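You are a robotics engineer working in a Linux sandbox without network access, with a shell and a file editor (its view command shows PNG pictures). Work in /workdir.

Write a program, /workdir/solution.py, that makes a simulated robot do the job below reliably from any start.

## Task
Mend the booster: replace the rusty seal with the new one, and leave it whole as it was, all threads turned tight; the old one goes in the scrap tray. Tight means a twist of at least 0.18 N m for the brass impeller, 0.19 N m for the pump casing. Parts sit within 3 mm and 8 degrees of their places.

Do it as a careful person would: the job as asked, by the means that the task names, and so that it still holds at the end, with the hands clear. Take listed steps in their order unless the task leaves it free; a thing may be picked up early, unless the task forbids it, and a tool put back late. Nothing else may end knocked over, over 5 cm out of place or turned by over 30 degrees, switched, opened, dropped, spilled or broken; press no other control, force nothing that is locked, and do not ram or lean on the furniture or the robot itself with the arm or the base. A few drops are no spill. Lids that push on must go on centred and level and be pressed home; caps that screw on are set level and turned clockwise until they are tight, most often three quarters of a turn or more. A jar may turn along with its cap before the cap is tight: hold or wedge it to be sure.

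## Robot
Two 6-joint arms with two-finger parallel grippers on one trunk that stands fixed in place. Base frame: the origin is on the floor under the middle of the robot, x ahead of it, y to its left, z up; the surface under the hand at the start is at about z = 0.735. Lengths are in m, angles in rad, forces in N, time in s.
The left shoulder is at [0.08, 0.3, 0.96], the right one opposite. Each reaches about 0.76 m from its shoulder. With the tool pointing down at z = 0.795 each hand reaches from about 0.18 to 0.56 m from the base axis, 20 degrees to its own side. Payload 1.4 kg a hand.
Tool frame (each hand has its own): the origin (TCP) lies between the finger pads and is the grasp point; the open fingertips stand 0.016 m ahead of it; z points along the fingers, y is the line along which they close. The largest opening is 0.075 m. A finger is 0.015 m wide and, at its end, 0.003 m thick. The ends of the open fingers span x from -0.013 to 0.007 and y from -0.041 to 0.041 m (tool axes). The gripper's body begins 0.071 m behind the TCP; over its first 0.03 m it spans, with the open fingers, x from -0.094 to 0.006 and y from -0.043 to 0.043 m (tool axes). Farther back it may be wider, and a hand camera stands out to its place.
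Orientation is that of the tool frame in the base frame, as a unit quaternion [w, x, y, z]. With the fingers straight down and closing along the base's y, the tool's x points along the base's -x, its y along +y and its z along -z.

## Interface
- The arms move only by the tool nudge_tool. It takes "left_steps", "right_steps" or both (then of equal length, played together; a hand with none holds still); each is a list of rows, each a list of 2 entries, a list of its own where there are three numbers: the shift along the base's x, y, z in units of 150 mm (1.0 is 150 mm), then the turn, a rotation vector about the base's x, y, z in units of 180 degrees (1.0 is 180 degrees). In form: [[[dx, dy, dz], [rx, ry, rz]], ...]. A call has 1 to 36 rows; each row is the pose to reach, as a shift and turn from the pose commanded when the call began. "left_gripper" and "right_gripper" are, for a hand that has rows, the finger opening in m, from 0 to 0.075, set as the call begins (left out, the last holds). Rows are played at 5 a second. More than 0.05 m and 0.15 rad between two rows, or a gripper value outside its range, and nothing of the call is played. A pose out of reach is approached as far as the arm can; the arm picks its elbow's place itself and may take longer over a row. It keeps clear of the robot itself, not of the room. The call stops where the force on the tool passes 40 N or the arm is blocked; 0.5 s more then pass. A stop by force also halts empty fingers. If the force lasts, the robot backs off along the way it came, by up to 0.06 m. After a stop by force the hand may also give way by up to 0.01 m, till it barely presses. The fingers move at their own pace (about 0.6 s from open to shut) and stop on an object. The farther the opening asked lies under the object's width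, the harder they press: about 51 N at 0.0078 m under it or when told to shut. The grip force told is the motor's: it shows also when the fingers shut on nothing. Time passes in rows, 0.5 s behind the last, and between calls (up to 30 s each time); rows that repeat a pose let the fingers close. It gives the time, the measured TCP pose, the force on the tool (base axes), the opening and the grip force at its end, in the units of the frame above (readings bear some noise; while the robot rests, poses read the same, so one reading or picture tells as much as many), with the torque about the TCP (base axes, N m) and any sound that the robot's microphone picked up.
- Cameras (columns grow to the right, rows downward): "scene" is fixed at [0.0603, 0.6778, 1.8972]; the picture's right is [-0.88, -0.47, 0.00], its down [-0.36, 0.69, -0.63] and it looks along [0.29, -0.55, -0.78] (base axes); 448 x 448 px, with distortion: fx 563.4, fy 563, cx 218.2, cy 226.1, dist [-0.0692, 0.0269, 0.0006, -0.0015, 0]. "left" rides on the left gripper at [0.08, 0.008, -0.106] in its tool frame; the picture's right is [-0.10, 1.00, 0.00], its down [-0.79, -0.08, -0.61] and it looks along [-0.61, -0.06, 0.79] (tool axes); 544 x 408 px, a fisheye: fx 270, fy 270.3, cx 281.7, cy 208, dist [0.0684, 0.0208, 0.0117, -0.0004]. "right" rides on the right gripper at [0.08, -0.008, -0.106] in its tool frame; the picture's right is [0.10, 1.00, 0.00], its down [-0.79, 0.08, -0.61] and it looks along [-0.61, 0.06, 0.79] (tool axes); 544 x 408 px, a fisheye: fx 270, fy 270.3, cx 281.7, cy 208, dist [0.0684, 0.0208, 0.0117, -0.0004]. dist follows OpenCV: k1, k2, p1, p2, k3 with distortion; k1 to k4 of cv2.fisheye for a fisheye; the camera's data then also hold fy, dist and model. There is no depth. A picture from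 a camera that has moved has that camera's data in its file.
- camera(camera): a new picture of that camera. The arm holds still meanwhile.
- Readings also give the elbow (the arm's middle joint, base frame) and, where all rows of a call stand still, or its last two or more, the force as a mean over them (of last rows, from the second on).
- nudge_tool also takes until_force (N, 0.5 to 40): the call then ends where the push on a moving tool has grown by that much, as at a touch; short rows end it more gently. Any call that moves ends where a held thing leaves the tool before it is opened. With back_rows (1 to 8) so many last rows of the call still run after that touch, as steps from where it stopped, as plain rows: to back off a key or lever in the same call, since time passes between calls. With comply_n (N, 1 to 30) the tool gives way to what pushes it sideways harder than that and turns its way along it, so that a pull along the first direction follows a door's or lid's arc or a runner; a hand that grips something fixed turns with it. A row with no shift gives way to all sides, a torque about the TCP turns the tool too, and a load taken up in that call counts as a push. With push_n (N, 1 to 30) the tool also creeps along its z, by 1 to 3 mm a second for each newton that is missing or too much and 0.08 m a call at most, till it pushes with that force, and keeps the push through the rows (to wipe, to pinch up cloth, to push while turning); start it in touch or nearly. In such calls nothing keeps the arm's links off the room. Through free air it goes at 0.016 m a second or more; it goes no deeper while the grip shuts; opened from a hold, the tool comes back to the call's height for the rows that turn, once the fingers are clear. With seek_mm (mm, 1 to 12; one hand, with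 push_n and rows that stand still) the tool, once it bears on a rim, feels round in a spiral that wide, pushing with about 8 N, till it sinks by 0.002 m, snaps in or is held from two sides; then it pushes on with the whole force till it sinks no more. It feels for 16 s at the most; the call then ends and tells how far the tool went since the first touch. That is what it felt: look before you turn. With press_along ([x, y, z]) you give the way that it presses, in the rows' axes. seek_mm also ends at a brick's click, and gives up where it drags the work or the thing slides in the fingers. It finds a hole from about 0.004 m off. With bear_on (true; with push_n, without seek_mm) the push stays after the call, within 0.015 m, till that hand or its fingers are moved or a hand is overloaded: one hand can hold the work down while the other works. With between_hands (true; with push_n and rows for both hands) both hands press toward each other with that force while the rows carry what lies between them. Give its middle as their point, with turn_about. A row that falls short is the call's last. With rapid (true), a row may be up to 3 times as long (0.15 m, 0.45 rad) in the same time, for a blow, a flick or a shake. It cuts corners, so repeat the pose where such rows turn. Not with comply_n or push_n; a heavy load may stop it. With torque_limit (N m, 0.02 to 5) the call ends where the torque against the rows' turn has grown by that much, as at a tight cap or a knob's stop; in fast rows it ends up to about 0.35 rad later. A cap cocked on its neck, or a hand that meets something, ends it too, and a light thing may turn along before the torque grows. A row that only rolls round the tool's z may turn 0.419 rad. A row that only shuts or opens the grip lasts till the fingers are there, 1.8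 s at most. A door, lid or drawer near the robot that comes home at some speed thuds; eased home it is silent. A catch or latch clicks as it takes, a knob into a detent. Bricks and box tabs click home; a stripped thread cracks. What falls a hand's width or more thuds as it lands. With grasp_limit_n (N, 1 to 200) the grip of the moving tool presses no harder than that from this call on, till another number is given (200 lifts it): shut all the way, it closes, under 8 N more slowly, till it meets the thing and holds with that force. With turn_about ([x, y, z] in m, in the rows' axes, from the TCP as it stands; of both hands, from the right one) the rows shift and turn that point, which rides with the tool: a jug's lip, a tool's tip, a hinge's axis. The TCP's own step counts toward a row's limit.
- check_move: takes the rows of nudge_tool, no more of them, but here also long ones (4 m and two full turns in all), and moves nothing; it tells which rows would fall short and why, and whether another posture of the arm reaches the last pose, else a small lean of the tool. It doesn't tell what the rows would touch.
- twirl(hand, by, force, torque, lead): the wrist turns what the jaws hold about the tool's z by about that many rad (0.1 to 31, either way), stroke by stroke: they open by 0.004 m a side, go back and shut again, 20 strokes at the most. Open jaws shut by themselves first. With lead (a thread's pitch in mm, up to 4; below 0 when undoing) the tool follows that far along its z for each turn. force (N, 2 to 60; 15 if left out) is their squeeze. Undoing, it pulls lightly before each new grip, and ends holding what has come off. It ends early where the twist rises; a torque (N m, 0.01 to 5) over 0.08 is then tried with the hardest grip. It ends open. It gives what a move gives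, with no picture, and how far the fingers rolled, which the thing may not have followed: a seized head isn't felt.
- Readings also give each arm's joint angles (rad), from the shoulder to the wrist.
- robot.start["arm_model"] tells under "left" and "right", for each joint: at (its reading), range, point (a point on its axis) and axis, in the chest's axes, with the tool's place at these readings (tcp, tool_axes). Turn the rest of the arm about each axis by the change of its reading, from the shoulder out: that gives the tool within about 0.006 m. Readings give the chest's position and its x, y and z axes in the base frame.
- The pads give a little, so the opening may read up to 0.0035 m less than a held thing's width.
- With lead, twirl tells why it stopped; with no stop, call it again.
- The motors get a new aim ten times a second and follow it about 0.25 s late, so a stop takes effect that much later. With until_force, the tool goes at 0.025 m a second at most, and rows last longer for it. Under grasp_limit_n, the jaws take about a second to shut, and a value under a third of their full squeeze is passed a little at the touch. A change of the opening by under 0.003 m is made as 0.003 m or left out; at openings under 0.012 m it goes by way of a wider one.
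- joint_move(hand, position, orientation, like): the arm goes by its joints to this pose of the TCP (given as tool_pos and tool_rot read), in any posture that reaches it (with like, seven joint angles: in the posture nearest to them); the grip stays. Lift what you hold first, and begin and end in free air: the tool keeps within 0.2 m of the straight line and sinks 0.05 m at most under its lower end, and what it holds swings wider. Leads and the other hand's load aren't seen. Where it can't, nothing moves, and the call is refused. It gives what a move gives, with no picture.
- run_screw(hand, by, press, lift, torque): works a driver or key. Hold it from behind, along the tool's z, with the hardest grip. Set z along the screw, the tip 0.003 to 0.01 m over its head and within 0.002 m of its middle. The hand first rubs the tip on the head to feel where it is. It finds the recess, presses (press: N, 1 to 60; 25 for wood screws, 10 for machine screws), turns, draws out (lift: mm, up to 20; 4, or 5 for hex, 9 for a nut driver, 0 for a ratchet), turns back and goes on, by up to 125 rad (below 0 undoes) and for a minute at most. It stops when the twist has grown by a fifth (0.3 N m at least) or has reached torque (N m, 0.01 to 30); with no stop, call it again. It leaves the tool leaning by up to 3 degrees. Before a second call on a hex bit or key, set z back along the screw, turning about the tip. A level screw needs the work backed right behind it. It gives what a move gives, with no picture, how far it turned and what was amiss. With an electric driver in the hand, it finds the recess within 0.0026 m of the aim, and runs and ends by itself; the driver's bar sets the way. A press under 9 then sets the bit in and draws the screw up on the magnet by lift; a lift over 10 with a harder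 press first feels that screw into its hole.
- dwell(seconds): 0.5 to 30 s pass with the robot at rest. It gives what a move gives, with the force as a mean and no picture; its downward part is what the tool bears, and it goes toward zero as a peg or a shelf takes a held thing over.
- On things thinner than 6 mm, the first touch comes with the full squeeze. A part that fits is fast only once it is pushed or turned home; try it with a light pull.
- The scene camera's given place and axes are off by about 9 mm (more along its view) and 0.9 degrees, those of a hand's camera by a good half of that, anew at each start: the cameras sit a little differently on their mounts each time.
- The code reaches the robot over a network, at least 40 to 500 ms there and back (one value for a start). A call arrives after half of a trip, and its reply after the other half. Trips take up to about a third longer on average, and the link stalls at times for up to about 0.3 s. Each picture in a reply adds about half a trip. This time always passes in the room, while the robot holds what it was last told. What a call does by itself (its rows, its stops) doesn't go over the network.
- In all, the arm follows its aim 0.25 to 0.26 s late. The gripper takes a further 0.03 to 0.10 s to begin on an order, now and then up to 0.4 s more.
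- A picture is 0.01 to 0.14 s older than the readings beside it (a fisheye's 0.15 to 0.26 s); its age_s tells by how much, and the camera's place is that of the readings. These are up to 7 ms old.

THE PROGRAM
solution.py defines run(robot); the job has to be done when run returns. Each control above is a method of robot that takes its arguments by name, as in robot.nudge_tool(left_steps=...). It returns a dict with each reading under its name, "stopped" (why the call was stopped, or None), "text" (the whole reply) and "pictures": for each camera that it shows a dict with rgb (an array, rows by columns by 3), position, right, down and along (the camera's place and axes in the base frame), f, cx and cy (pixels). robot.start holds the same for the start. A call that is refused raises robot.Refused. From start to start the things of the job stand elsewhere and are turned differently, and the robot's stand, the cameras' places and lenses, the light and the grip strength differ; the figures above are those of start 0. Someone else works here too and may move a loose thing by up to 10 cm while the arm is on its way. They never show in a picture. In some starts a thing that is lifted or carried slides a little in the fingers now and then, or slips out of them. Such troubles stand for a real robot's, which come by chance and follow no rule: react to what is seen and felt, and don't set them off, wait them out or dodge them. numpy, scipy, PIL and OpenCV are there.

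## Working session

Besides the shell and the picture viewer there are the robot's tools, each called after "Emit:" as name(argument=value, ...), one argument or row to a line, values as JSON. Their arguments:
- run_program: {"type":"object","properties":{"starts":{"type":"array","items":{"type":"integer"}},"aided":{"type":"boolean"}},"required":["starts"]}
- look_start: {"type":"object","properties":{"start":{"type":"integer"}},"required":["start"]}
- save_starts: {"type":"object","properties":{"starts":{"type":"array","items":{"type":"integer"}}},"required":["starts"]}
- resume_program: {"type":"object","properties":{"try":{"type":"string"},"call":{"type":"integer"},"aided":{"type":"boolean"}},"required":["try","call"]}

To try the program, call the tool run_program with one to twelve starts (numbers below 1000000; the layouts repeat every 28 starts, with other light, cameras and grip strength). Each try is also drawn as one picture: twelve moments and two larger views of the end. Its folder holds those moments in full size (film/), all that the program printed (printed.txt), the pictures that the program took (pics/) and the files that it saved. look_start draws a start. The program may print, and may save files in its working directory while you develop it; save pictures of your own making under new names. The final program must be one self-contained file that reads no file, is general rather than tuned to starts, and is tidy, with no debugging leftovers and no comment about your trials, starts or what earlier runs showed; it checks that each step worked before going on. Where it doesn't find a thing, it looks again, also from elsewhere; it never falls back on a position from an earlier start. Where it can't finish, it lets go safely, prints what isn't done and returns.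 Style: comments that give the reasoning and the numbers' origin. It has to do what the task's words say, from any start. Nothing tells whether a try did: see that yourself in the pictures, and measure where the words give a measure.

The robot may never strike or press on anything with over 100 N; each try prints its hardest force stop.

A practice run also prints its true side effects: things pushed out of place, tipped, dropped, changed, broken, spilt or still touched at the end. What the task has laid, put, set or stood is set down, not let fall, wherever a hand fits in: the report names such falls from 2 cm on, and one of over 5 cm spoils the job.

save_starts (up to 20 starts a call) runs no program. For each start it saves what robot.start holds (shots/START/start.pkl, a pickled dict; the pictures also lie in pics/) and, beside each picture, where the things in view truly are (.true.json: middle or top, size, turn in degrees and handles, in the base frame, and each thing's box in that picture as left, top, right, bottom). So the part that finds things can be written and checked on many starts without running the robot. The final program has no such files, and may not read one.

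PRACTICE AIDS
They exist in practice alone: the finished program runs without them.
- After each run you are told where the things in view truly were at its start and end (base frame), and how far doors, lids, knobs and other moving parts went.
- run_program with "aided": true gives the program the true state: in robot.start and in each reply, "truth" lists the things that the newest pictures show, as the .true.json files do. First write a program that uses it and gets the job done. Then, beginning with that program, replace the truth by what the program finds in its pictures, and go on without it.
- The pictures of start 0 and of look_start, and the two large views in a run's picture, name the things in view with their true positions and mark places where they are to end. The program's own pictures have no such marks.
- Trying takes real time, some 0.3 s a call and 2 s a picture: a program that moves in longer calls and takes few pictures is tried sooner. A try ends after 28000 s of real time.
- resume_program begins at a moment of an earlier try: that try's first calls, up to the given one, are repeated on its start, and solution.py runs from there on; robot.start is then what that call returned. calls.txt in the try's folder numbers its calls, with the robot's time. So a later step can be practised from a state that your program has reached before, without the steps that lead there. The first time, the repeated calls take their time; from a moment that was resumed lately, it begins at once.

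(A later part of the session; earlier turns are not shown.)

```bash
cd /workdir; cat dev/p5_job.py | sed -n 1,480p
```

```text
# ---------------------------------------------------------------- the job

# What else stands on the board, as (x, y, radius, top): a stud, and the handles at its ends.
FIXTURES = [(-0.07, 0.172, 0.006, 0.753)] + [(x, y, 0.02, 0.78) for x in (-0.04, 0, 0.04) for y in (-0.42, 0.42)]
TRAY_HALF, TRAY_Z, TRAY_TOP = np.array([0.045, 0.055]), 0.751, 0.771
TRAY_WALL = np.vstack([np.linspace(start, end, 8) for start, end, _ in rectangle_sides(TRAY_HALF - 0.002)])
# Tilts of the hand, best first, that show a held part's side and what lies under it; and those for a toppled part.
TILTS = np.radians([27, 22, 32, 36, 16])
ALL_TILTS = np.radians([-50, -46, -39, -30, -20, -10, 0, 10, 20, 27, 35, 43, 47, 50])
# Turns that point a part's axis all ways, about 30 degrees apart.
ATTITUDES = [rot(UP * 2 * np.pi * k / count) @ rot([0, ring * np.pi / 6, 0])
             for ring, count in enumerate((1, 6, 10, 12, 10, 6, 1)) for k in range(count)]
UPRIGHT, OVERTURNED = ATTITUDES[0], ATTITUDES[-1]
RESTING_TURNS = [UPRIGHT, *ATTITUDES[17:29:2], OVERTURNED]
# Where to try next, in millimetres ahead of and beside the hand, when a part catches on its way down. The
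# pictures tell the distance from the camera least well.
TAPS = [(0, 0), (0, 0), (1, 0), (-1, 0), (0, 0.9), (0, -0.9), (2, 0), (-2, 0), (1.2, 1.2), (-1.2, -1.2), (1.2, -1.2),
        (-1.2, 1.2), (0, 0), (0, 2), (0, -2), (3, 0), (-3, 0)]
# The job asks for 0.19 N m. The reading holds up to 0.15 of friction; the loose pump turns along at 1.4.
TIGHT = 0.45
# Balls (x, y, z, radius) in the tool's frame that cover a shut finger; and the gripper's body, camera and wrist.
FINGER_BALLS = np.array([[-0.002, 0.002, 0.010, 0.007], [0, 0.003, -0.014, 0.008], [-0.022, 0.002, -0.012, 0.007],
                         [0, 0.008, -0.044, 0.011], [-0.038, 0.004, -0.044, 0.011]])
BODY_BALLS = np.array([[x, y, -0.082, 0.02] for x in (-0.08, -0.045, -0.01) for y in (-0.04, 0.04)]
                      + [[0.08, 0, -0.106, 0.03], [0.04, 0, -0.11, 0.025]]
                      + [[-0.044, 0, -0.13, 0.035], [-0.044, 0, -0.18, 0.04], [-0.11, 0, -0.19, 0.045]])


def clearance(tool, opening, cylinders):
    """The gap between the hand and things that stand on the board, given as (x, y, radius, top)."""
    finger, cylinders = FINGER_BALLS + [0, opening / 2, 0, 0], np.array(cylinders)
    spheres = np.vstack([finger, finger * [1, -1, 1, 1], BODY_BALLS])
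    centres = apply(tool, spheres[:, :3])[:, None]
    aside = np.linalg.norm(centres[..., :2] - cylinders[:, :2], axis=-1) - cylinders[:, 2]
    above = centres[..., 2] - cylinders[:, 3]
    gaps = np.hypot(np.maximum(aside, 0), np.maximum(above, 0)).min(1)
    # The leaflet's foot is 2 cm or more beyond the board, and it leans back from there.
    to_leaflet = BOARD_HALF[0] + 0.02 + 0.3 * (centres[:, 0, 2] - TABLE_Z) - centres[:, 0, 0]
    return (np.minimum(gaps, to_leaflet) - spheres[:, 3]).min()


def stays_off_board(tool):
    return (apply(tool, BODY_BALLS[:, :3])[:, 2] - BODY_BALLS[:, 3]).min() > BOARD_Z + 0.009


def hide_cylinders(picture, cylinders):
    ring = heading(np.arange(12) * np.pi / 6)
    for x, y, radius, top in cylinders:
        picture.hide(apply(picture.frame, np.vstack([radius * ring + [x, y, z] for z in (BOARD_Z, top)])), 2)


def stands(frame):
    return lean(frame) < 0.01


def off_line(points, start, ends):
    """How far points lie from the straight ways between a start and its ends, seen from above."""
    points, way = points[..., :2] - start[:2], ends[..., :2] - start[:2]
    share = np.clip((points * way).sum(-1) / ((way**2).sum(-1) + 1e-9), 0, 1)
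    return np.linalg.norm(points - share[..., None] * way, axis=-1)


class Job:
    def __init__(self, robot):
        self.robot = robot
        self.arms = self.left, self.right = Arm(robot, "left"), Arm(robot, "right")
        self.parts = self.casing, self.diffuser, self.impeller, self.rusty, self.new = make_parts()
        self.new.on_pump = False
        self.pump, self.tray, self.avoided = np.eye(4), None, []
        self.active = self.worker = self.tilt = self.window = None
        self.chance = np.random.default_rng(0)

    # ------------------------------------------------------------ what stands where

    def stack(self):
        return [(part.radius, part.seat, part.seat + part.height + part.thread * part.lead)
                for part in self.parts if part.on_pump]

    def on_axis(self, z):
        return apply(self.pump, z * UP)

    def pump_cylinders(self):
        """The pump as (x, y, radius, top): its body, outlet, shaft and plate, and the parts on it."""
        pump = [(0, 0, 0.046, COLLAR_Z), (0.06, 0, 0.016, 0.842), (0, 0, 0.007, SHAFT_Z)]
        pump += [(x, y, 0.039, 0.758) for x in (-0.03, 0.03) for y in (-0.034, 0.034)]
        pump += [(0, 0, radius, top) for radius, _, top in self.stack()]
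        return [(*apply(self.pump, [x, y, 0])[:2], *size) for x, y, *size in pump]

    def within_pump(self, point):
        return point[2] < COLLAR_Z - 0.003 and np.linalg.norm(point[:2] - self.pump[:2, 3]) < 0.049

    def loose_cylinders(self, but=None):
        cylinders = []
        for part in self.parts:
            if part is not but and part.frame is not None:
                hull, middle = apply(part.frame, part.hull), apply(part.frame, part.middle)
                cylinders.append((*middle[:2], np.linalg.norm((hull - middle)[:, :2], axis=1).max(), hull[:, 2].max()))
        return cylinders

    def tray_cylinders(self):
        if self.tray is None:
            return []
        return [(*self.tray[:2], TRAY_HALF[0], TRAY_Z)] + [(x, y, 0.003, TRAY_TOP) for x, y, _ in self.tray + TRAY_WALL]

    def obstacles(self, but=None):
        return FIXTURES + self.pump_cylinders() + self.loose_cylinders(but) + self.tray_cylinders()

    def on_ground(self, places):
        """These places at the height of what is there: the table, the board, the pump's plate or the tray."""
        floors = [(np.eye(4), BOARD_HALF, BOARD_Z), (self.pump, PLATE_HALF, PLATE_Z)]
        floors += [] if self.tray is None else [(pose(self.tray), TRAY_HALF, TRAY_Z)]
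        places = places * [1, 1, 0] + TABLE_Z * UP
        for frame, half, z in floors:
            places[..., 2] = np.where((np.abs(apply(inv(frame), places)[..., :2]) < half).all(-1), z, places[..., 2])
        return places

    def top(self):
        return max(top for *_, top in self.obstacles())

    def travel_height(self, arm, turning=False):
        """The height of the pads at which the hand and its load, even while it is turned over, pass everything."""
        below = apply(arm.tool, PADS) - (apply(arm.load, arm.part.hull) if arm.part else apply(arm.tool, [PADS]))
        hang = (np.linalg.norm(below, axis=1) if turning else below[:, 2]).max()
        return self.top() + max(hang + 0.012, 0.035)

    # ------------------------------------------------------------ looking

    def get_bearings(self, arm):
        """Find the bench from scratch, from a place where the hand is over everything."""
        mounts = [fit_mount(Picture(self.robot.start["pictures"][arm.name]), arm.side)]
        for x, y, tilt in ((0.31, 0.2, 0.2), (0.36, 0.1, 0.3), (0.26, 0.26, 0.1)):
            view = grasp_pose([x, y * arm.side, 0.99], -0.35 * arm.side, tilt)
            arm.go(raised(arm.aim, view[2, 3] - arm.aim[2, 3]), view)
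            picture = Picture(self.robot.camera(camera=arm.name)["pictures"][arm.name])
            mounts.append(fit_mount(picture, arm.side))
            arm.mount = inv(max(mounts, key=lambda fit: fit.merit).frame)
            hide_gripper(picture, arm.mount, arm.width)
            arm.wood = picture.wood_tone()
            picture.tones -= arm.wood
            camera = arm.tool @ arm.mount
            place = find_motor(picture, inv(camera), np.array([0.42, 0, 0]) + grid([0.24, 0.28, 0], 0.005))
            if place is None:
                continue
            camera = pose(-place) @ camera
            guesses = bench_guesses(picture, camera, unit(apply(inv(camera), MOTOR_Z * UP)), self.stack())
            fit = max((Fit(picture, inv(guess), partial(bench_edges, board=np.eye(4), stack=self.stack()),
                           [0.015] * 3 + [0.03] * 3, [14, 10, 7, 5, 3, 2, 2], guess[:3, 3]) for guess in guesses),
                      key=lambda fit: fit.merit)
            if fit.share(BOARD) > 0.6 and fit.share(PLATE) > 0.6:
                picture.frame = fit.frame
                arm.learn(inv(fit.frame) @ inv(arm.mount), fit.doubt)
                return picture
        raise Trouble(f"the {arm.name} hand's camera doesn't find the pump")

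    def fit_bench(self, arm, picture, over):
        """Fit the board and the pump. It stands loose, so from `over` it its place is measured too."""
        board, rest, arm.rest = inv(self.pump), arm.rest, np.zeros(6)
        camera, arm.rest = board @ arm.tool @ arm.mount, rest
        fit_from = partial(Fit, picture, inv(camera), partial(bench_edges, board=board, stack=self.stack()),
                           pivot=camera[:3, 3])
        spread = np.r_[[0.002] * 3, [0.01] * 3, [0.001, 0.001, 0.008] * int(over)]
        fit = fit_from(spread, [7, 5, 3, 2, 2])
        # In a posture that is new to it, the arm's readings may be several degrees off.
        for enough, turns in ((0.75, np.zeros((1, 3))), (0.6, grid([0.07, 0.07, 0], 0.07))):
            if fit.share() < enough:
                wider = max((fit_from(3 * spread, [16, 12, 8, 5, 3, 2, 2], start=[0, 0, 0, *camera[:3, :3] @ turn])
                             for turn in turns), key=Fit.share)
                fit = wider if wider.share() > fit.share() + 0.1 else fit
        return fit

    def look(self, arm, strained=False, weigh_load=True):
        """Take a picture, and learn from it where the hand, its load and the pump truly are."""
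        picture = arm.picture()
        if arm.part:
            if weigh_load:
                self.see_load(arm, picture)
            picture.hide(apply(inv(arm.mount) @ arm.hold, arm.part.hull), 3)
        over = np.linalg.norm((arm.tool - self.pump)[:2, 3]) < 0.05
        fit = self.fit_bench(arm, picture, over)
        missing = fit.count(PLATE) > 20 and fit.share(PLATE, SCREWS, FLANGE) < 0.3
        if over and not missing and (np.linalg.norm(fit.x[6:8]) > 0.0015 or abs(fit.x[8]) > 0.01):
            self.pump = self.pump @ inv(flat_pose(*fit.x[6:]))
        if fit.share() > 0.45 or fit.share(BOARD) > 0.7:
            arm.learn(self.pump @ inv(fit.frame) @ inv(arm.mount), None if strained or missing else fit.doubt[:6])
        picture.frame = inv(arm.tool @ arm.mount)
        self.fit = fit  # DEV
        if missing and fit.share(BOARD) > 0.6 and self.see_pump(picture):
            self.choose_worker()
            raise Trouble("the pump doesn't stay in its place")
        if missing and over:
            raise Trouble("the pump isn't where it was")
        return picture

    def see_pump(self, picture):
        """Look all over the board for the pump; tells whether it is seen in a new place."""
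        place = find_motor(picture, picture.frame, grid([*BOARD_HALF, 0], 0.005))
        if place is None:
            return False
        fit = max((Fit(picture, picture.frame @ flat_pose(*place[:2], yaw_of(self.pump) + turn),
                       partial(bench_edges, board=None, stack=self.stack()), [0.008, 0.008, 0.001, 0.002, 0.002, 0.1],
                       [12, 8, 5, 3, 2, 2], BOARD_Z * UP) for turn in np.arange(-4, 5) * 0.17), key=Fit.share)
        seen = inv(picture.frame) @ fit.frame
        if fit.share() > 0.55:
            self.pump = flat_pose(*apply(seen, BOARD_Z * UP)[:2], yaw_of(seen))
        return fit.share() > 0.55

    def see_load(self, arm, picture):
        """Measure how the part lies in the hand: it can slide between the pads, and swing about them."""
        part = arm.part
        # A picture tells little about a flat part's tilt.
        spread = [0.003, 0.0007, 0.003, 0.01, 0.02 * (part.height / part.radius)**2, 0.02]
        before = inv(arm.mount) @ arm.hold
        fit = part.fit(picture, before, spread)
        if not fit.sound or fit.quality < part.quality - 0.12:
            swings, slides = np.arange(-6, 7) * 0.12, grid([0.015, 0, 0.018], 0.0015)
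            frames = np.concatenate([before @ shifted(about(UP * part.grip_height, [0, swing, 0]), slides)
                                     for swing in swings])
            other = part.find(picture, frames, spread, 0.3 * np.repeat(np.abs(swings), len(slides)))
            if other and (not fit.sound or other.share() > fit.share() + 0.08):
                fit = other
        if fit.sound:
            part.quality = fit.quality
            arm.hold = arm.mount @ fit.frame
        self.load_fit = fit  # DEV

    def see_hexagon(self, picture, frame):
        """The upright casing's pose turned so that two flats of its hexagon face along y."""
        fits = [self.casing.fit(picture, picture.frame @ frame @ flat_pose(0, 0, yaw), [0.001] * 3 + [0.005, 0.005, 0.1])
                for yaw in np.arange(8) * np.pi / 24]
        fit = max(fits, key=lambda fit: fit.share(DETAIL))
        return flat_pose(*frame[:2, 3], yaw_of(inv(picture.frame) @ fit.frame), frame[2, 3])

    def fit_on_axis(self, picture, part):
        """The part's fit if it is on the pump's axis, at its seat or above."""
        frames = picture.frame @ self.pump @ shifted(pose((part.seat + 0.015) * UP), grid([0.001, 0.001, 0.017], 0.001))
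        return part.find(picture, frames, [0.0004, 0.0004, 0.003, 0.02, 0.02, 0.01])

    def fit_about(self, picture, part, frame):
        """The part's fit if it lies about so."""
        spread = [0.003, 0.003, 0.0015, 0.006, 0.006, 0.01] if slant(frame) < 0.01 else [0.003] * 3 + [0.15, 0.15, 0.01]
        return part.find(picture, picture.frame @ shifted(frame, grid([0.009, 0.009, 0], 0.001)), spread)

    def fit_fallen(self, picture, part, place, rise):
        """The part's fit, turned any way, if it rests about on `place` or up to `rise` higher or lower."""
        shifts = grid([0.5 * part.radius, 0.5 * part.radius, 0], part.radius / 8)
        eye = inv(picture.frame)[:3, 3]
        ray = (eye - place) / (eye - place)[2]
        shifts = np.vstack([shifts + lift * ray for lift in grid([0, 0, rise], 0.008)[:, 2]])
        fits = part.fits_turned(picture, [part.resting(place, turn) for turn in ATTITUDES], shifts)
        return max((fit for fit in fits if fit.sound and abs(part.bottom(inv(picture.frame) @ fit.frame) - place[2])
                    < rise + 0.005), key=lambda fit: fit.quality, default=None)

    def likely_places(self, picture, part, places, count, turns=RESTING_TURNS):
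        scores = np.max([colour_scores(picture, picture.frame @ shifted(part.resting(0 * UP, turn), places), part.probes)
                         for turn in turns], 0)
        return [places[k] for k in best_apart(scores, places, 0.01 + 0.8 * part.radius, count) if scores[k] > 0.3]

    def sightings(self, picture, part):
        """Poses in which a loose part seems to lie, with their fits and their odds.

        Most often a part stands on the board or sits on the pump's axis. One that has been handled may lie any way.
        """
        found = []
        if part.handled:
            places = self.on_axis(COLLAR_Z + 0.008) + grid([0.032, 0.032, 0.016], 0.004)
            found += [(self.fit_on_axis(picture, part), 0.1)]
            found += [(self.fit_fallen(picture, part, place, 0.016), -0.05)
                      for place in self.likely_places(picture, part, places, 2)]
        bare = picture.hidden.copy()
        hide_cylinders(picture, [thing for thing in self.pump_cylinders() if thing[3] > MOTOR_Z] + FIXTURES[1:]
                       + self.loose_cylinders(but=part))
        places = self.on_ground(grid([*BOARD_HALF, 0], part.radius / 5))
        found += [(self.fit_about(picture, part, part.resting(place, turn)), 0.1)
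                  for turn in [UPRIGHT] + [OVERTURNED] * (part.handled and not part.reversible)
                  for place in self.likely_places(picture, part, places, 4, [turn])]
        if part.handled:
            # The search ends short of the leaflet, whose pictures show the same parts.
            places = self.on_ground(grid([0.22, 0.44, 0], max(part.radius / 4, 0.004)) - [0.04, 0, 0])
            found += [(self.fit_fallen(picture, part, place, 0.008), -0.15 * (place[2] == TABLE_Z))
                      for place in self.likely_places(picture, part, places, 4)]
        picture.hidden = bare
        found = [(inv(picture.frame) @ fit.frame, fit, odds) for fit, odds in found if fit]
        return [entry for entry in found if not self.within_pump(apply(entry[0], part.middle))]

    def believe(self, picture, part, frame):
        """Take it that the part lies so; a rim that is level to within 4 mm means that it stands on one end."""
        if part.reversible and frame[2, 2] < 0:
            frame = part.reverse(frame)
        level, upright = slant(frame) * part.radius < 0.004, frame[2, 2] > 0
        part.on_pump = (level and upright and np.linalg.norm((frame - self.pump)[:2, 3]) < 0.003
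                        and frame[2, 3] < part.seat + 0.034)
        part.frame = None if part.on_pump else frame
        if level and part.bottom(frame) < MOTOR_Z:
            # The ground that it stands on tells its distance better than its size does.
            middle = apply(frame, part.middle)
            ray, rise = middle - inv(picture.frame)[:3, 3], self.on_ground(middle)[2] + part.height / 2 - middle[2]
            middle += ray * rise / ray[2] * (abs(rise) < 0.006)
            part.frame = part.resting(middle - part.middle, UPRIGHT if upright else OVERTURNED)
            if part is self.casing and upright:
                part.frame = self.see_hexagon(picture, part.frame)

    def follow(self, picture, part):
        """Bring a loose part's place up to date; it is forgotten if the part isn't there."""
        fit, part.frame = self.fit_about(picture, part, part.frame), None
        self.part_fit = fit  # DEV
        if fit:
            self.believe(picture, part, inv(picture.frame) @ fit.frame)

    def see_tray(self, picture):
        places = BOARD_Z * UP + grid([*BOARD_HALF, 0], 0.004)
        scores = colour_scores(picture, picture.frame @ shifted(np.eye(4), places), TRAY_PROBES)
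        if scores.max() > 0.75:
            self.tray = places[scores > scores.max() - 0.06].mean(0)
        return scores.max() > 0.75

    def views(self, arms, near, height):
        """Pictures from more and more places, those nearest to `near` first."""
        spots = [(arm, np.array([x, y * arm.side])) for arm in arms
                 for x, y in ((-0.07, 0.2), (-0.14, 0.1), (0.0, 0.3), (-0.02, 0.0))]
        for arm, spot in sorted(spots, key=lambda entry: np.linalg.norm(entry[1] - near[:2])
                                + 0.1 * (entry[0] is not self.active)):
            point = np.r_[spot, max(0.96, self.travel_height(arm) + height)]
            for tilt in (0.1, 0.25, 0.4, 0.55):
                view = grasp_pose(point, arm.radial(point), tilt)
                if arm.reaches(view):
                    self.travel(arm, view)
                    yield self.look(arm)
                    break

    def find_tray(self, arms):
        if not any(self.see_tray(picture) for picture in self.views(arms, np.array([0, -0.25]), 0)):
            raise Trouble("the tray is nowhere to be seen")

    def find_part(self, part, *at_hand):
        """Look round for a part. What only looks like it seldom does so from two sides, so a second view decides."""
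        pictures, found, best = [], [], (0,)
        near = self.active.tool[:3, 3] if self.active else 0 * UP
        for picture in chain(at_hand, self.views(self.arms, near, part.height)):
            pictures.append(picture)
            found += [(frame, odds, []) for frame, _, odds in self.sightings(picture, part)]
            for frame, odds, qualities in found:
                qualities += [part.fit(other, other.frame @ frame, [0.002] * 3 + [0.03, 0.03, 0.1]).quality
                              for other in pictures[len(qualities):]]
                if len(qualities) > 1 and np.sort(qualities)[-2] + odds > best[0]:
                    best = np.sort(qualities)[-2] + odds, pictures[np.argmax(qualities)], frame
            self.confirmed = found, best  # DEV
            if best[0] > max(0.96 - 0.04 * len(pictures), 0.81):
                return self.believe(best[1], part, best[2])
        part.handled = True
        raise Trouble(f"the {part.name} is nowhere to be seen")

    # ------------------------------------------------------------ planning and moving

    def park(self, arm):
        point = np.array([0.34, 0.36 * arm.side, 0.98]) + arm.shift
        self.active = arm
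        self.travel(arm, grasp_pose(point, 0, 0.2))
        self.active = None

    def travel(self, arm, target, grip=None):
        """Up, across over everything, and down to a pose of the tool; one arm works at a time."""
        if self.active not in (arm, None):
            self.park(self.active)
        self.active = arm
        start = arm.aim
        turning = np.linalg.norm((target - start)[2, :3]) > 0.3
        high = self.travel_height(arm, turning)
        if np.linalg.norm((target - start)[:2, 3]) < 0.02 and not turning:
            return arm.go(target, grip=grip)
        # Friction and the load keep a rising hand up to 6 mm under its aim.
        rise = high + 0.005 - apply(start, PADS)[2]
        if rise > 0.003:
            arm.go(raised(start, rise), step=0.015)
        arm.go(raised(target, max(high + 0.005 - apply(target, PADS)[2], 0)), target, grip=grip)

    def turning_room(self, arm, tilt):
        """The headings between which the hand can turn about the pump's axis, up to 66 degrees each way."""
        radial, ends = arm.radial(self.on_axis(0)), []
        if not arm.reaches(*(grasp_pose(self.on_axis(z), radial, tilt) for z in (0.865, 0.975))):
            return radial, radial
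        for way in (-1, 1):
            swing = 1.15
            while swing > 0 and not arm.reaches(*(grasp_pose(self.on_axis(z), radial + way * swing, tilt)
                                                  for z in (0.865, 0.93))):
                swing -= 0.05
            ends.append(radial + way * swing)
        return tuple(ends)

    def choose_worker(self):
        """The arm nearer to the pump does the turning, at the tilt that gives it the longest strokes."""
        self.worker = min(self.arms, key=lambda arm: np.linalg.norm(arm.shoulder[:2] - self.pump[:2, 3]) + 0.02 * arm.side)
        rooms = {tilt: self.turning_room(self.worker, tilt) for tilt in TILTS}
        self.tilt = max(rooms, key=lambda tilt: round(np.ptp(rooms[tilt]), 1))
        self.window = rooms[self.tilt]
        if np.ptp(self.window) < 1.15:
            raise Trouble("the pump is out of reach")

    def serves_pump(self, arm, part, tilt):
        """Whether the arm can bring a part to the pump, or take it from there, with its hand at this tilt."""
        if not 0.15 < tilt < 0.75 or (part.thread and arm is not self.worker):
            return False
        yaw = arm.radial(self.on_axis(0))
        heights = part.seat + part.grip_height, max([*part.ledges, SHAFT_Z]) + part.grip_height + 0.03
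        return arm.reaches(*(grasp_pose(self.on_axis(z), yaw, tilt) for z in heights))

    def fitter(self, arm, part):
        """The arm that takes a part to where it belongs: this one, if it can."""
        if part is self.rusty:
            return self.left if self.tray[1] > 0 else self.right
        return arm if any(self.serves_pump(arm, part, tilt) for tilt in TILTS) else self.worker

    def grip_point(self, part):
        """Where the pads go on a loose part: a toppled one is held by its middle, the casing always by its hexagon."""
        height = part.grip_height if lean(part.frame) < 0.6 or part is self.casing else part.height / 2.2
        point = apply(part.frame, height * UP)
        return np.r_[point[:2], max(point[2], max(part.bottom(part.frame), TABLE_Z) + TIPS + 0.0005)]

    def grip_heading(self, part):
        """A heading at which the fingers fit a loose part well, and the step from one such heading to the next."""
        if part is self.casing and stands(part.frame):
            return yaw_of(part.frame), np.pi / 3
        return np.arctan2(part.frame[1, 2], part.frame[0, 2]), np.pi / 16

    def headings(self, arm, point, along=0.0, step=np.pi / 16):
        """The headings, whole steps from `along`, that the wrist allows at a point."""
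        turns = wrap(along - arm.radial(point) + np.arange(0, 2 * np.pi - 0.01, step))
        return arm.radial(point) + turns[np.abs(turns) < 2.2]

    def worth(self, arm, part, point, yaw, tilt, things):
        """The room round the hand, which counts up to 25 mm, less a little for a turned wrist."""
        room = clearance(grasp_pose(point, yaw, tilt), part.opening, things)
        return min(room, 0.025) + 2 * min(room, 0) - 0.008 * min(abs(yaw - arm.radial(point)), 1.4), room

    def can_stoop(self, arm, part, point, yaw, tilt):
        low, high = (grasp_pose([*point[:2], z], yaw, tilt) for z in (point[2], self.top() + part.grip_height + 0.015))
        return stays_off_board(low) and arm.reaches(raised(low, -0.005), high)

    def plan_pick(self, part):
        """The arm, heading and tilt for picking a part up; best are those that get it upright to the pump.

        After misses, chance has a growing say, so that other ways are tried.
        """
        point, things, options = self.grip_point(part), self.obstacles(but=part), []
        for arm in self.arms:
            fits, serves = self.fitter(arm, part) is arm, cache(partial(self.serves_pump, arm, part))
            for yaw, tilt in product(self.headings(arm, point, *self.grip_heading(part)),
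                                     [*TILTS, 0.0, 0.75, -0.35] if stands(part.frame) else ALL_TILTS):
                # The pads square up a part that is 20 degrees askew.
                askew = abs(part.frame[:3, 2] @ heading(yaw + np.pi / 2))
                upright = tilt_of(part.hold(grasp_pose(point, yaw, tilt), part.frame))
                # Beyond these tilts the fingers' flanks meet the casing's shoulder.
                if askew > 0.35 or (part is self.casing and not -1.15 < upright < 1.65):
                    continue
                worth, room = self.worth(arm, part, point, yaw, tilt, things)
                delivers = fits and (part is self.rusty or serves(round(upright, 2)))
                worth += 0.015 * delivers + 0.003 * (arm is self.worker) - 0.1 * max(-arm.side * point[1], 0)
                worth -= 0.03 * askew + 0.01 * abs(wrap(upright - self.tilt)) + 0.08 * max(abs(upright) - 0.75, 0)
                options.append((worth + 0.003 * part.misses * self.chance.normal(), room, arm, yaw, tilt))
        # The hand's balls are wider than the hand, and it is lowered gently.
        for _, room, arm, yaw, tilt in sorted(options, key=lambda option: -option[0]):
            if room > -0.01 and self.can_stoop(arm, part, point, yaw, tilt):
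                return arm, yaw, tilt
        part.frame = None
        raise Trouble(f"no hand gets at the {part.name}")

    def spot_costs(self, arm, places):
        """How ill places suit the held part.

        No part should pass over another, so the first to come off goes farthest, and the seals' ways stay free.
        """
        part, pump = arm.part, self.on_axis(0)
        due = 0.12 + 0.1 * (self.diffuser.on_pump + self.impeller.on_pump)
        costs = np.abs(np.linalg.norm((places - pump)[:, :2], axis=1) - due) - 0.3 * arm.side * places[:, 1]
        for x, y, radius, _ in self.loose_cylinders(but=part) + self.tray_cylinders()[:1]:
            costs += 2 * np.maximum(part.radius + radius - off_line(np.array([x, y]), pump, places), 0)
        for end in [self.tray] + ([] if self.new.frame is None else [self.new.frame[:3, 3]]):
            costs += 2 * np.maximum(part.radius + 0.025 - off_line(places, pump, end), 0)
        # An arm that is stretched far feels a touch badly.
        return costs + 2 * np.maximum(np.linalg.norm((places - arm.shoulder)[:, :2], axis=1) - 0.42, 0)
```

```bash
cd /workdir; cat dev/p5_job.py | sed -n 480,940p
```

```text
    def plan_spot(self, arm):
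        """A free place for the held part from which it can go to the pump, with the hand's heading and tilt there.

        The tilt is the one that stands the part most nearly upright.
        """
        part, things, upright = arm.part, self.obstacles(but=arm.part), tilt_of(arm.hold)
        fitter, best = self.fitter(arm, part), np.clip(upright, ALL_TILTS[0], ALL_TILTS[-1])
        places = BOARD_Z * UP + grid([0.1, 0.36, 0], 0.02)
        # An arm keeps to its own side of the pump, unless it passes the part to the other one.
        places = places[arm.side * places[:, 1] > (0 if fitter is arm else -0.15)]
        places = places[np.argsort(self.spot_costs(arm, places))]
        cylinders = np.array(things + self.avoided)
        gaps = (np.linalg.norm(places[:, None, :2] - cylinders[:, :2], axis=-1) - cylinders[:, 2]).min(1) - part.radius
        # A part that will come down on its side needs room to topple, and a heading across the arm's reach: there
        # the hand can tilt both ways.
        topples = abs(upright - best) > 0.6
        for tilt, wanted in product(best * np.array([1, 0.92, 0.8, 0.6, 0.3, 0]), (0.022, 0.012, 0.004)):
            height = max(apply(arm.resting(0 * UP, 0, tilt) @ inv(arm.hold), PADS)[2], TIPS)
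            if not stays_off_board(grasp_pose((BOARD_Z + height) * UP, 0, tilt)):
                continue
            for point in places[gaps > 2 * wanted + topples * part.radius][:60] + height * UP:
                yaws = self.headings(arm, point)
                yaws = yaws[np.abs(yaws - arm.radial(point)) > 1.1] if topples else yaws
                options = sorted((self.worth(arm, part, point, yaw, tilt, things)[0], yaw) for yaw in yaws)
                yaw = next((yaw for worth, yaw in options[::-1]
                            if worth > wanted - 0.01 * topples and self.can_stoop(arm, part, point, yaw, tilt)), None)
                if yaw is not None and self.leaves_room(part, point, wanted) and (
                        fitter is arm or self.gets_at(fitter, part, point, things)):
                    return point, yaw, tilt
        raise Trouble(f"there is no room on the board for the {part.name}")

    def gets_at(self, arm, part, point, things):
        return any(self.worth(arm, part, point, yaw, self.tilt, things)[1] > 0.004
                   and self.can_stoop(arm, part, point, yaw, self.tilt) for yaw in self.headings(arm, point))

    def leaves_room(self, part, point, wanted):
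        """Whether the new seal, which is fetched first, can still be got at once the part stands at a point."""
        seal = self.new
        if seal is part or seal.frame is None:
            return True
        grip = self.grip_point(seal)
        hand = grasp_pose(grip, (self.left if grip[1] > 0 else self.right).radial(grip), TILTS[0])
        return clearance(hand, seal.opening, [(*point[:2], part.radius, BOARD_Z + part.height)]) > wanted

    # ------------------------------------------------------------ handling parts

    def grip(self, arm, part, frame):
        """Shut the fingers on a part that lies so; a toppled one may be caught askew, or by its corners."""
        if not arm.shut(part, 0.002 if stands(frame) else 0.008):
            return False
        arm.part, arm.hold = part, part.hold(arm.tool, frame)
        part.frame, part.handled, part.quality = None, True, np.inf
        return True

    def pick(self, part):
        """Take a loose part up. It is looked at last from just above, as it may be moved meanwhile."""
        arm, yaw, tilt = self.plan_pick(part)
        part.misses += 1
        planned, point = part.frame, self.grip_point(part)
        high, low = self.travel_height(arm) - point[2], apply(planned, part.hull)[:, 2].max() + 0.025 - point[2]
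        things = self.obstacles(but=part)
        while low < high and clearance(grasp_pose(point + low * UP, yaw, tilt), part.opening, things) < 0.008:
            low += 0.01
        for height in (max(high, 0.06), low):
            self.travel(arm, grasp_pose(point + height * UP, yaw, tilt), part.opening)
            before = self.grip_heading(part)[0]
            self.follow(self.look(arm), part)
            if part.frame is None or not part.lies_alike(part.frame, planned):
                return None
            point = self.grip_point(part)
            if part is self.casing and stands(part.frame):
                yaw += wrap(yaw_of(part.frame) - yaw, np.pi / 3)
            elif abs(part.frame[2, 2]) < 0.9:
                yaw += wrap(self.grip_heading(part)[0] - before, np.pi)
        target = grasp_pose(point, yaw, tilt)
        arm.settle(raised(target, low), 0.0015)
        sure = stands(part.frame)
        if arm.lower(target, 0.007) or arm.tool[2, 3] - target[2, 3] < (0.003 if sure else 0.008):
            if self.grip(arm, part, part.frame) and (sure or self.comes_free(arm, 0.018)):
                part.misses = 0
                return arm
            arm.let_go(part.opening)
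        arm.go(raised(target, low + 0.01), step=0.01)
        return None

    def put_down(self, arm, place, yaw, tilt):
        """Set the held part on a level surface at `place`, let go and rise."""
        part = arm.part
        # The readings can be 2 cm off in a posture that is new, so the first look is taken above everything.
        for height in (self.top() + 0.015 - place[2], 0.03):
            self.travel(arm, raised(arm.resting(place, yaw, tilt), height) @ inv(arm.hold))
            self.look(arm)
        target = arm.resting(place, yaw, tilt)
        # A part that is gripped low hangs above the fingertips, which touch first.
        tips = apply(target @ inv(arm.hold), PADS)[2] - TIPS
        arm.lower(raised(target, max(place[2] - tips, 0) - 0.002), 0.005)
        if arm.load[2, 3] - target[2, 3] > 0.012:
            raise Trouble(f"something is in the way under the {part.name}")
        frame = flat_pose(*arm.load[:2, 3], yaw_of(arm.load), place[2]) if stands(target) else None
        self.release(arm)
        part.frame = frame

    def release(self, arm):
        rise = apply(arm.load, arm.part.hull)[:, 2].max() - apply(arm.tool, PADS)[2] + 0.035
        arm.relax()
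        arm.let_go(arm.part.opening)
        arm.go(raised(arm.tool, rise), step=0.01)

    def set_aside(self, arm):
        part, (point, yaw, tilt) = arm.part, self.plan_spot(arm)
        # Should this go wrong, the next try takes another place.
        self.avoided.append((*point[:2], 0.02, BOARD_Z))
        self.put_down(arm, np.r_[point[:2], BOARD_Z], yaw, tilt)
        self.avoided.pop()
        if part.frame is None:
            self.find_part(part)

    def scrap(self, arm):
        """Set the held seal down in the tray, which is looked at last from right above; False if out of reach."""
        for _ in range(5):
            planned = self.tray
            tilts = [np.clip(tilt_of(arm.hold), 0, 0.7), 0.45, 0.7, 0.15]
            for tilt, turn in product(tilts, (0, 0.3, -0.3, 0.6, -0.6)):
                yaw = arm.radial(planned) + turn
                low, high = (grasp_pose([*planned[:2], TRAY_Z + height], yaw, tilt) for height in (0.015, 0.15))
                if arm.reaches(low, high):
                    break
            else:
                return False
            self.travel(arm, high)
            if not self.see_tray(self.look(arm)):
                self.find_tray([arm])
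            elif np.linalg.norm(self.tray - planned) < 0.012:
                self.put_down(arm, np.r_[self.tray[:2], TRAY_Z], yaw, tilt)
                return True
        raise Trouble("the tray doesn't stay in its place")

    # ------------------------------------------------------------ at the pump

    def hover(self, arm, part, yaw, tilt):
        """Look at the pump from just above the part that is on top."""
        self.travel(arm, grasp_pose(self.on_axis(self.top() + 0.03), yaw, tilt), part.opening)
        return self.look(arm)

    def height_on_pump(self, picture, part):
        """The height at which the part's underside is seen on the pump's axis, or None."""
        fit = self.fit_on_axis(picture, part)
        self.part_fit = fit  # DEV
        return fit and (inv(picture.frame) @ fit.frame)[2, 3]

    def grip_on_pump(self, arm, part, z, yaw, tilt):
        """With the open hand about the part or just above it, grip it; its underside is at height z."""
        for _ in range(3):
            target = grasp_pose(self.on_axis(z + part.grip_height), yaw, tilt)
            if arm.tool[2, 3] - target[2, 3] > 0.008:
                arm.settle(raised(target, arm.tool[2, 3] - target[2, 3]), 0.0015)
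                arm.lower(target, 0.008)
            arm.settle(target, 0.0013)
            if self.grip(arm, part, pose(self.on_axis(z))):
                return
            arm.let_go(part.opening)
            arm.go(raised(target, 0.03), step=0.01)
            picture = self.look(arm)
            if part is self.casing:
                yaw += wrap(yaw_of(self.see_hexagon(picture, pose(self.on_axis(z)))) - yaw, np.pi / 3)
        part.on_pump, part.handled = False, True
        raise Trouble(f"the {part.name} can't be gripped on the pump")

    def swing(self, arm, angle, step, **options):
        """Turn the held part about the pump's axis, following its thread; tells of any stop."""
        part, start, before = arm.part, arm.aim, yaw_of(arm.tool)
        count = int(abs(angle) / step) + 1
        stop = arm.play([about(self.on_axis(0), UP * share, UP * part.lead * share) @ start
                         for share in np.arange(1, count + 1) * angle / count], **options)
        part.undone += wrap(yaw_of(arm.tool) - before)
        return stop

    def regrip(self, arm, toward):
        """Open, swing back toward one end of the window, and grip again; the casing by two flats."""
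        part, yaw = arm.part, yaw_of(arm.tool)
        arm.relax()
        arm.let_go(part.opening)
        back = toward - yaw
        if part is self.casing:
            back = np.fix(back / (np.pi / 3) + 0.04 * np.sign(back)) * np.pi / 3
        arm.go(*(grasp_pose(self.on_axis(part.level() + part.grip_height + 0.003), yaw + back * share, self.tilt)
                 for share in np.linspace(0, 1, int(abs(back) / 0.1) + 2)))
        self.look(arm)
        self.grip_on_pump(arm, part, part.level(), yaw + back, self.tilt)

    def comes_free(self, arm, pull=0.012):
        """Pull with a few newtons; a part that stays on its thread is let down again."""
        start = arm.tool
        arm.go(raised(start, pull), step=0.003)
        if arm.tool[2, 3] - start[2, 3] > 0.003:
            arm.part.on_pump, arm.part.undone = False, arm.part.thread
            return True
        arm.go(start, step=0.006)
        return False

    def unscrew(self, part):
        arm, (first, last) = self.worker, self.window
        # Views from across the window teach the joints' offsets, on which the strokes' roundness depends.
        for yaw in (last, (first + last) / 2, first) if part is self.casing else (first,):
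            picture = self.hover(arm, part, yaw, self.tilt)
        if part is self.casing:
            yaw += (yaw_of(self.see_hexagon(picture, pose(self.on_axis(part.level())))) - yaw) % (np.pi / 3)
            self.hover(arm, part, yaw, self.tilt)
        # A part that has been handled before may come free at any time.
        due = -np.inf if part.handled else part.thread - 1.0
        self.grip_on_pump(arm, part, part.level(), yaw, self.tilt)
        if part.undone > due and self.comes_free(arm):
            return arm
        for _ in range(int(part.thread) + 8):
            # The first degrees of a thread can bind against the way back; a light pull or a turn forward frees them.
            binds = self.swing(arm, last - yaw_of(arm.tool), 0.1, torque_limit=1.0)
            if binds:
                arm.relax()
            if (binds or part.undone > due) and self.comes_free(arm):
                return arm
            if binds:
                self.regrip(arm, last)
                self.swing(arm, -0.6, 0.04, torque_limit=0.3)
            self.regrip(arm, first)
        raise Trouble(f"the {part.name} doesn't come off its thread")

    def pull_off(self, part):
        """Grip a part that only sits on the pump. The old seal goes best with the hand on the tray's side."""
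        arms = sorted(self.arms, key=lambda arm: arm is not self.fitter(self.worker, part))
        for arm, tilt in product(arms, (self.tilt, *TILTS)):
            if self.serves_pump(arm, part, tilt):
                yaw = arm.radial(self.on_axis(0))
                self.hover(arm, part, yaw, tilt)
                z = self.height_on_pump(self.hover(arm, part, yaw, tilt), part)
                self.grip_on_pump(arm, part, z if part.handled and z and z > part.seat + 0.004 else part.seat, yaw, tilt)
                return arm
        raise Trouble(f"the {part.name} is out of reach")

    def lift_out(self, arm):
        """Draw the held part up along the axis, turning the hand back to where the arm reaches highest."""
        part = arm.part
        part.on_pump = False
        start, back = arm.load, arm.radial(self.on_axis(0)) - yaw_of(arm.load)
        rise = self.top() + 0.015 - start[2, 3]
        arm.go(*(flat_pose(*self.on_axis(0)[:2], yaw_of(start) + back * max(2 * share - 1, 0), start[2, 3] + rise * share)
                 @ inv(arm.hold) for share in np.linspace(0.1, 1, 10)), step=0.004)
        self.look(arm)
        if arm.load[2, 3] < self.top() - 0.002:
            raise Trouble(f"the {part.name} hasn't come off")

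    def check_hold(self, arm):
        """A part that has slid or swung far in the fingers is better set down and gripped anew."""
        part = arm.part
        pads = apply(inv(arm.hold), PADS)
        serves = any(self.serves_pump(arm, part, tilt_of(arm.hold) + slack) for slack in (0, 0.05, -0.05))
        if not serves or arm.width > part.width + 0.003 or abs(pads[2] - max(part.grip_height, TIPS)) > 0.009:
            raise Trouble(f"the {part.name} doesn't stay as it is gripped")

    def insert(self, arm):
        """Lower the held part along the pump's axis until it rests on its seat or on the start of its thread."""
        part, yaw = arm.part, arm.radial(self.on_axis(0))
        part.undone = part.thread

        def centred(z, tap=(0, 0)):
            # On average the pictures put a held part 0.6 mm too far from the camera.
            return flat_pose(*self.on_axis(0)[:2], yaw, z) @ flat_pose(*np.add(tap, (0.6, 0)) * 0.001)

        self.travel(arm, centred(max(self.top(), part.ledges[0]) + 0.013) @ inv(arm.hold))
        self.look(arm)
        self.check_hold(arm)
        arm.settle(centred(max(self.top(), part.ledges[0]) + 0.011), 0.0007)
        for ledge in part.ledges:
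            for tap in TAPS:
                arm.lower(centred(ledge + 0.006, tap), 0.003)
                self.look(arm)
                if arm.lower(centred(ledge - 0.004, tap), 0.002, 0.0006):
                    break
                self.look(arm, strained=True)
                if arm.load[2, 3] < ledge - 0.0025:
                    break
                self.blocked(arm, ledge)  # DEV
                arm.go(centred(ledge + 0.014, tap) @ inv(arm.hold), step=0.005)
                self.check_hold(arm)
            else:
                raise Trouble(f"the {part.name} doesn't go on")
        arm.lower(centred(part.level() - 0.004), 0.003, guided=True)
        # Within the collar a part's lower edge is hidden, so there the hand's height has to tell.
        self.look(arm, strained=True, weigh_load=bool(part.thread))
        if arm.load[2, 3] > part.level() + 0.004:
            raise Trouble(f"the {part.name} doesn't go home")
        part.on_pump = True

    def tighten(self, arm):
        """Turn on by single degrees until the twist is enough; False if the part just turns along."""
        start = yaw_of(arm.tool)
        for _ in range(30):
            lag = wrap(yaw_of(arm.tool) - yaw_of(arm.aim))
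            if arm.twist > TIGHT and lag > 0.05:
                return True
            if yaw_of(arm.tool) < self.window[0] - 0.04 or (start - yaw_of(arm.tool) > 0.1 and lag < 0.03):
                break
            self.swing(arm, -0.022, 0.011)
        return False

    def stroke(self, arm):
        """Turn clockwise to the window's end; tells whether the part got tight on the way."""
        for _ in range(12):
            left = yaw_of(arm.tool) - self.window[0]
            if left < 0.06:
                break
            # A stop comes a third of a second late, so the last 50 degrees are turned slowly.
            free = arm.part.undone - 0.9
            angle, step = (min(left, free), 0.07) if free > 0.1 else (min(left, 0.6), 0.02)
            stop = self.swing(arm, -angle, step, torque_limit=0.3)
            if (stop or wrap(yaw_of(arm.tool) - yaw_of(arm.aim)) > 0.05) and self.tighten(arm):
                return True
        return False

    def screw_on(self, arm):
        part = arm.part
        # The flat impeller may lie askew in the fingers; let go on its shaft, it settles level.
        if part is self.impeller:
            self.regrip(arm, self.window[1])
        for count in range(int(part.thread) + 8):
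            if self.stroke(arm):
                if part.undone > 2.5:
                    raise Trouble(f"the {part.name} jams on its thread")
                part.undone = 0.0
                return
            if count == 0 and self.comes_free(arm):
                raise Trouble(f"the {part.name} doesn't take its thread")
            self.regrip(arm, self.window[1])
        raise Trouble(f"the {part.name} doesn't get tight")

    # ------------------------------------------------------------ the steps

    def fetch(self, part):
        """Get a part into a hand, from wherever it is."""
        for _ in range(6):
            if part.frame is None and not part.on_pump:
                self.find_part(part)
            if part.on_pump:
                arm = self.unscrew(part) if part.thread else self.pull_off(part)
                self.lift_out(arm)
                return arm
            arm = self.pick(part)
            if arm:
                return arm
        raise Trouble(f"the {part.name} can't be gripped")

    def take_off(self, part):
        if part is self.rusty and part.frame is None and not part.on_pump:
            self.find_part(part)
            if part.frame is not None and self.on_ground(apply(part.frame, part.middle))[2] == TRAY_Z:
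                return
        arm = self.fetch(part)
        if part is not self.rusty:
            self.set_aside(arm)
        elif not self.scrap(arm):
            raise Trouble("the tray is out of reach")

    def put_on(self, part):
        arm = self.fetch(part)
        self.check_hold(arm)
        self.insert(arm)
        if part.thread:
            self.screw_on(arm)
        self.release(arm)
        z = self.height_on_pump(self.look(arm), part)
        if z and z > part.seat + 0.005:
            raise Trouble(f"the {part.name} stands proud of its seat")

    def withdraw(self, part):
        """Leave what was under way so that the hand ends empty and above everything."""
        arm = self.active
        if arm is None:
            return
        arm.relax()
        if arm.part and np.linalg.norm(arm.load[:3, 3] - self.on_axis(part.level())) < 0.008:
            part.on_pump = not self.comes_free(arm)
        if part.on_pump or not arm.part:
            arm.let_go(max(part.opening, arm.width))
        # A part that is lost may lie on top of the pump.
        rise = self.travel_height(arm) + (0 if arm.part else 0.03) - apply(arm.tool, PADS)[2]
        arm.go(raised(arm.tool, max(rise, 0.01)), step=0.008)
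        self.look(arm)
        if arm.part:
            self.set_aside(arm)

    def attempt(self, step, part):
        """Do a step; after any trouble, draw back, see how things lie, and begin it anew."""
        failure = None
        for _ in range(8):
            try:
                if failure:
                    self.withdraw(part)
                return step(part)
            except Trouble as trouble:
                failure = trouble
                self.note(trouble)  # DEV
        raise failure

    def blocked(self, arm, ledge):  # DEV
        pass  # DEV

    def note(self, trouble):  # DEV
        pass  # DEV

    def survey(self):
        self.see_tray(self.get_bearings(self.right))
        self.park(self.right)
        picture = self.get_bearings(self.left)
        self.active = self.left
        self.find_part(self.new, picture)
        if self.tray is None:
            self.find_tray(self.arms)
        self.choose_worker()

    def give_up(self, part):
        """Leave a step for good. A part for which no place is found is set down on whatever is under it."""
        for _ in range(3):
            with suppress(Trouble):
                return self.withdraw(part)
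        with suppress(Trouble):
            arm = self.active
            if arm.part:
                arm.lower(raised(arm.load, TABLE_Z - part.bottom(arm.load)), 0.005)
                self.release(arm)


def run(robot):
    job = Job(robot)
    steps = {f"take off the {part.name}": (job.take_off, part) for part in (job.casing, job.diffuser, job.impeller)}
    steps["scrap the rusty seal"] = job.take_off, job.rusty
    steps |= {f"fit the {part.name}": (job.put_on, part) for part in (job.new, job.impeller, job.diffuser, job.casing)}
    try:
        job.survey()
        for name, (step, part) in list(steps.items()):
            try:
                job.attempt(step, part)
                del steps[name]
            except Trouble:
                job.give_up(part)
                # Once the old seal is out, the pump can be mended wherever that seal has got to.
                if part is not job.rusty or part.on_pump:
                    raise
    except Trouble as trouble:
        print(f"Stopped: {trouble}.")
    with suppress(Trouble):
        if job.active:
            job.park(job.active)
    print(f"Not done: {'; '.join(steps)}." if steps else "The seal is replaced and both threads are tight.")
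```

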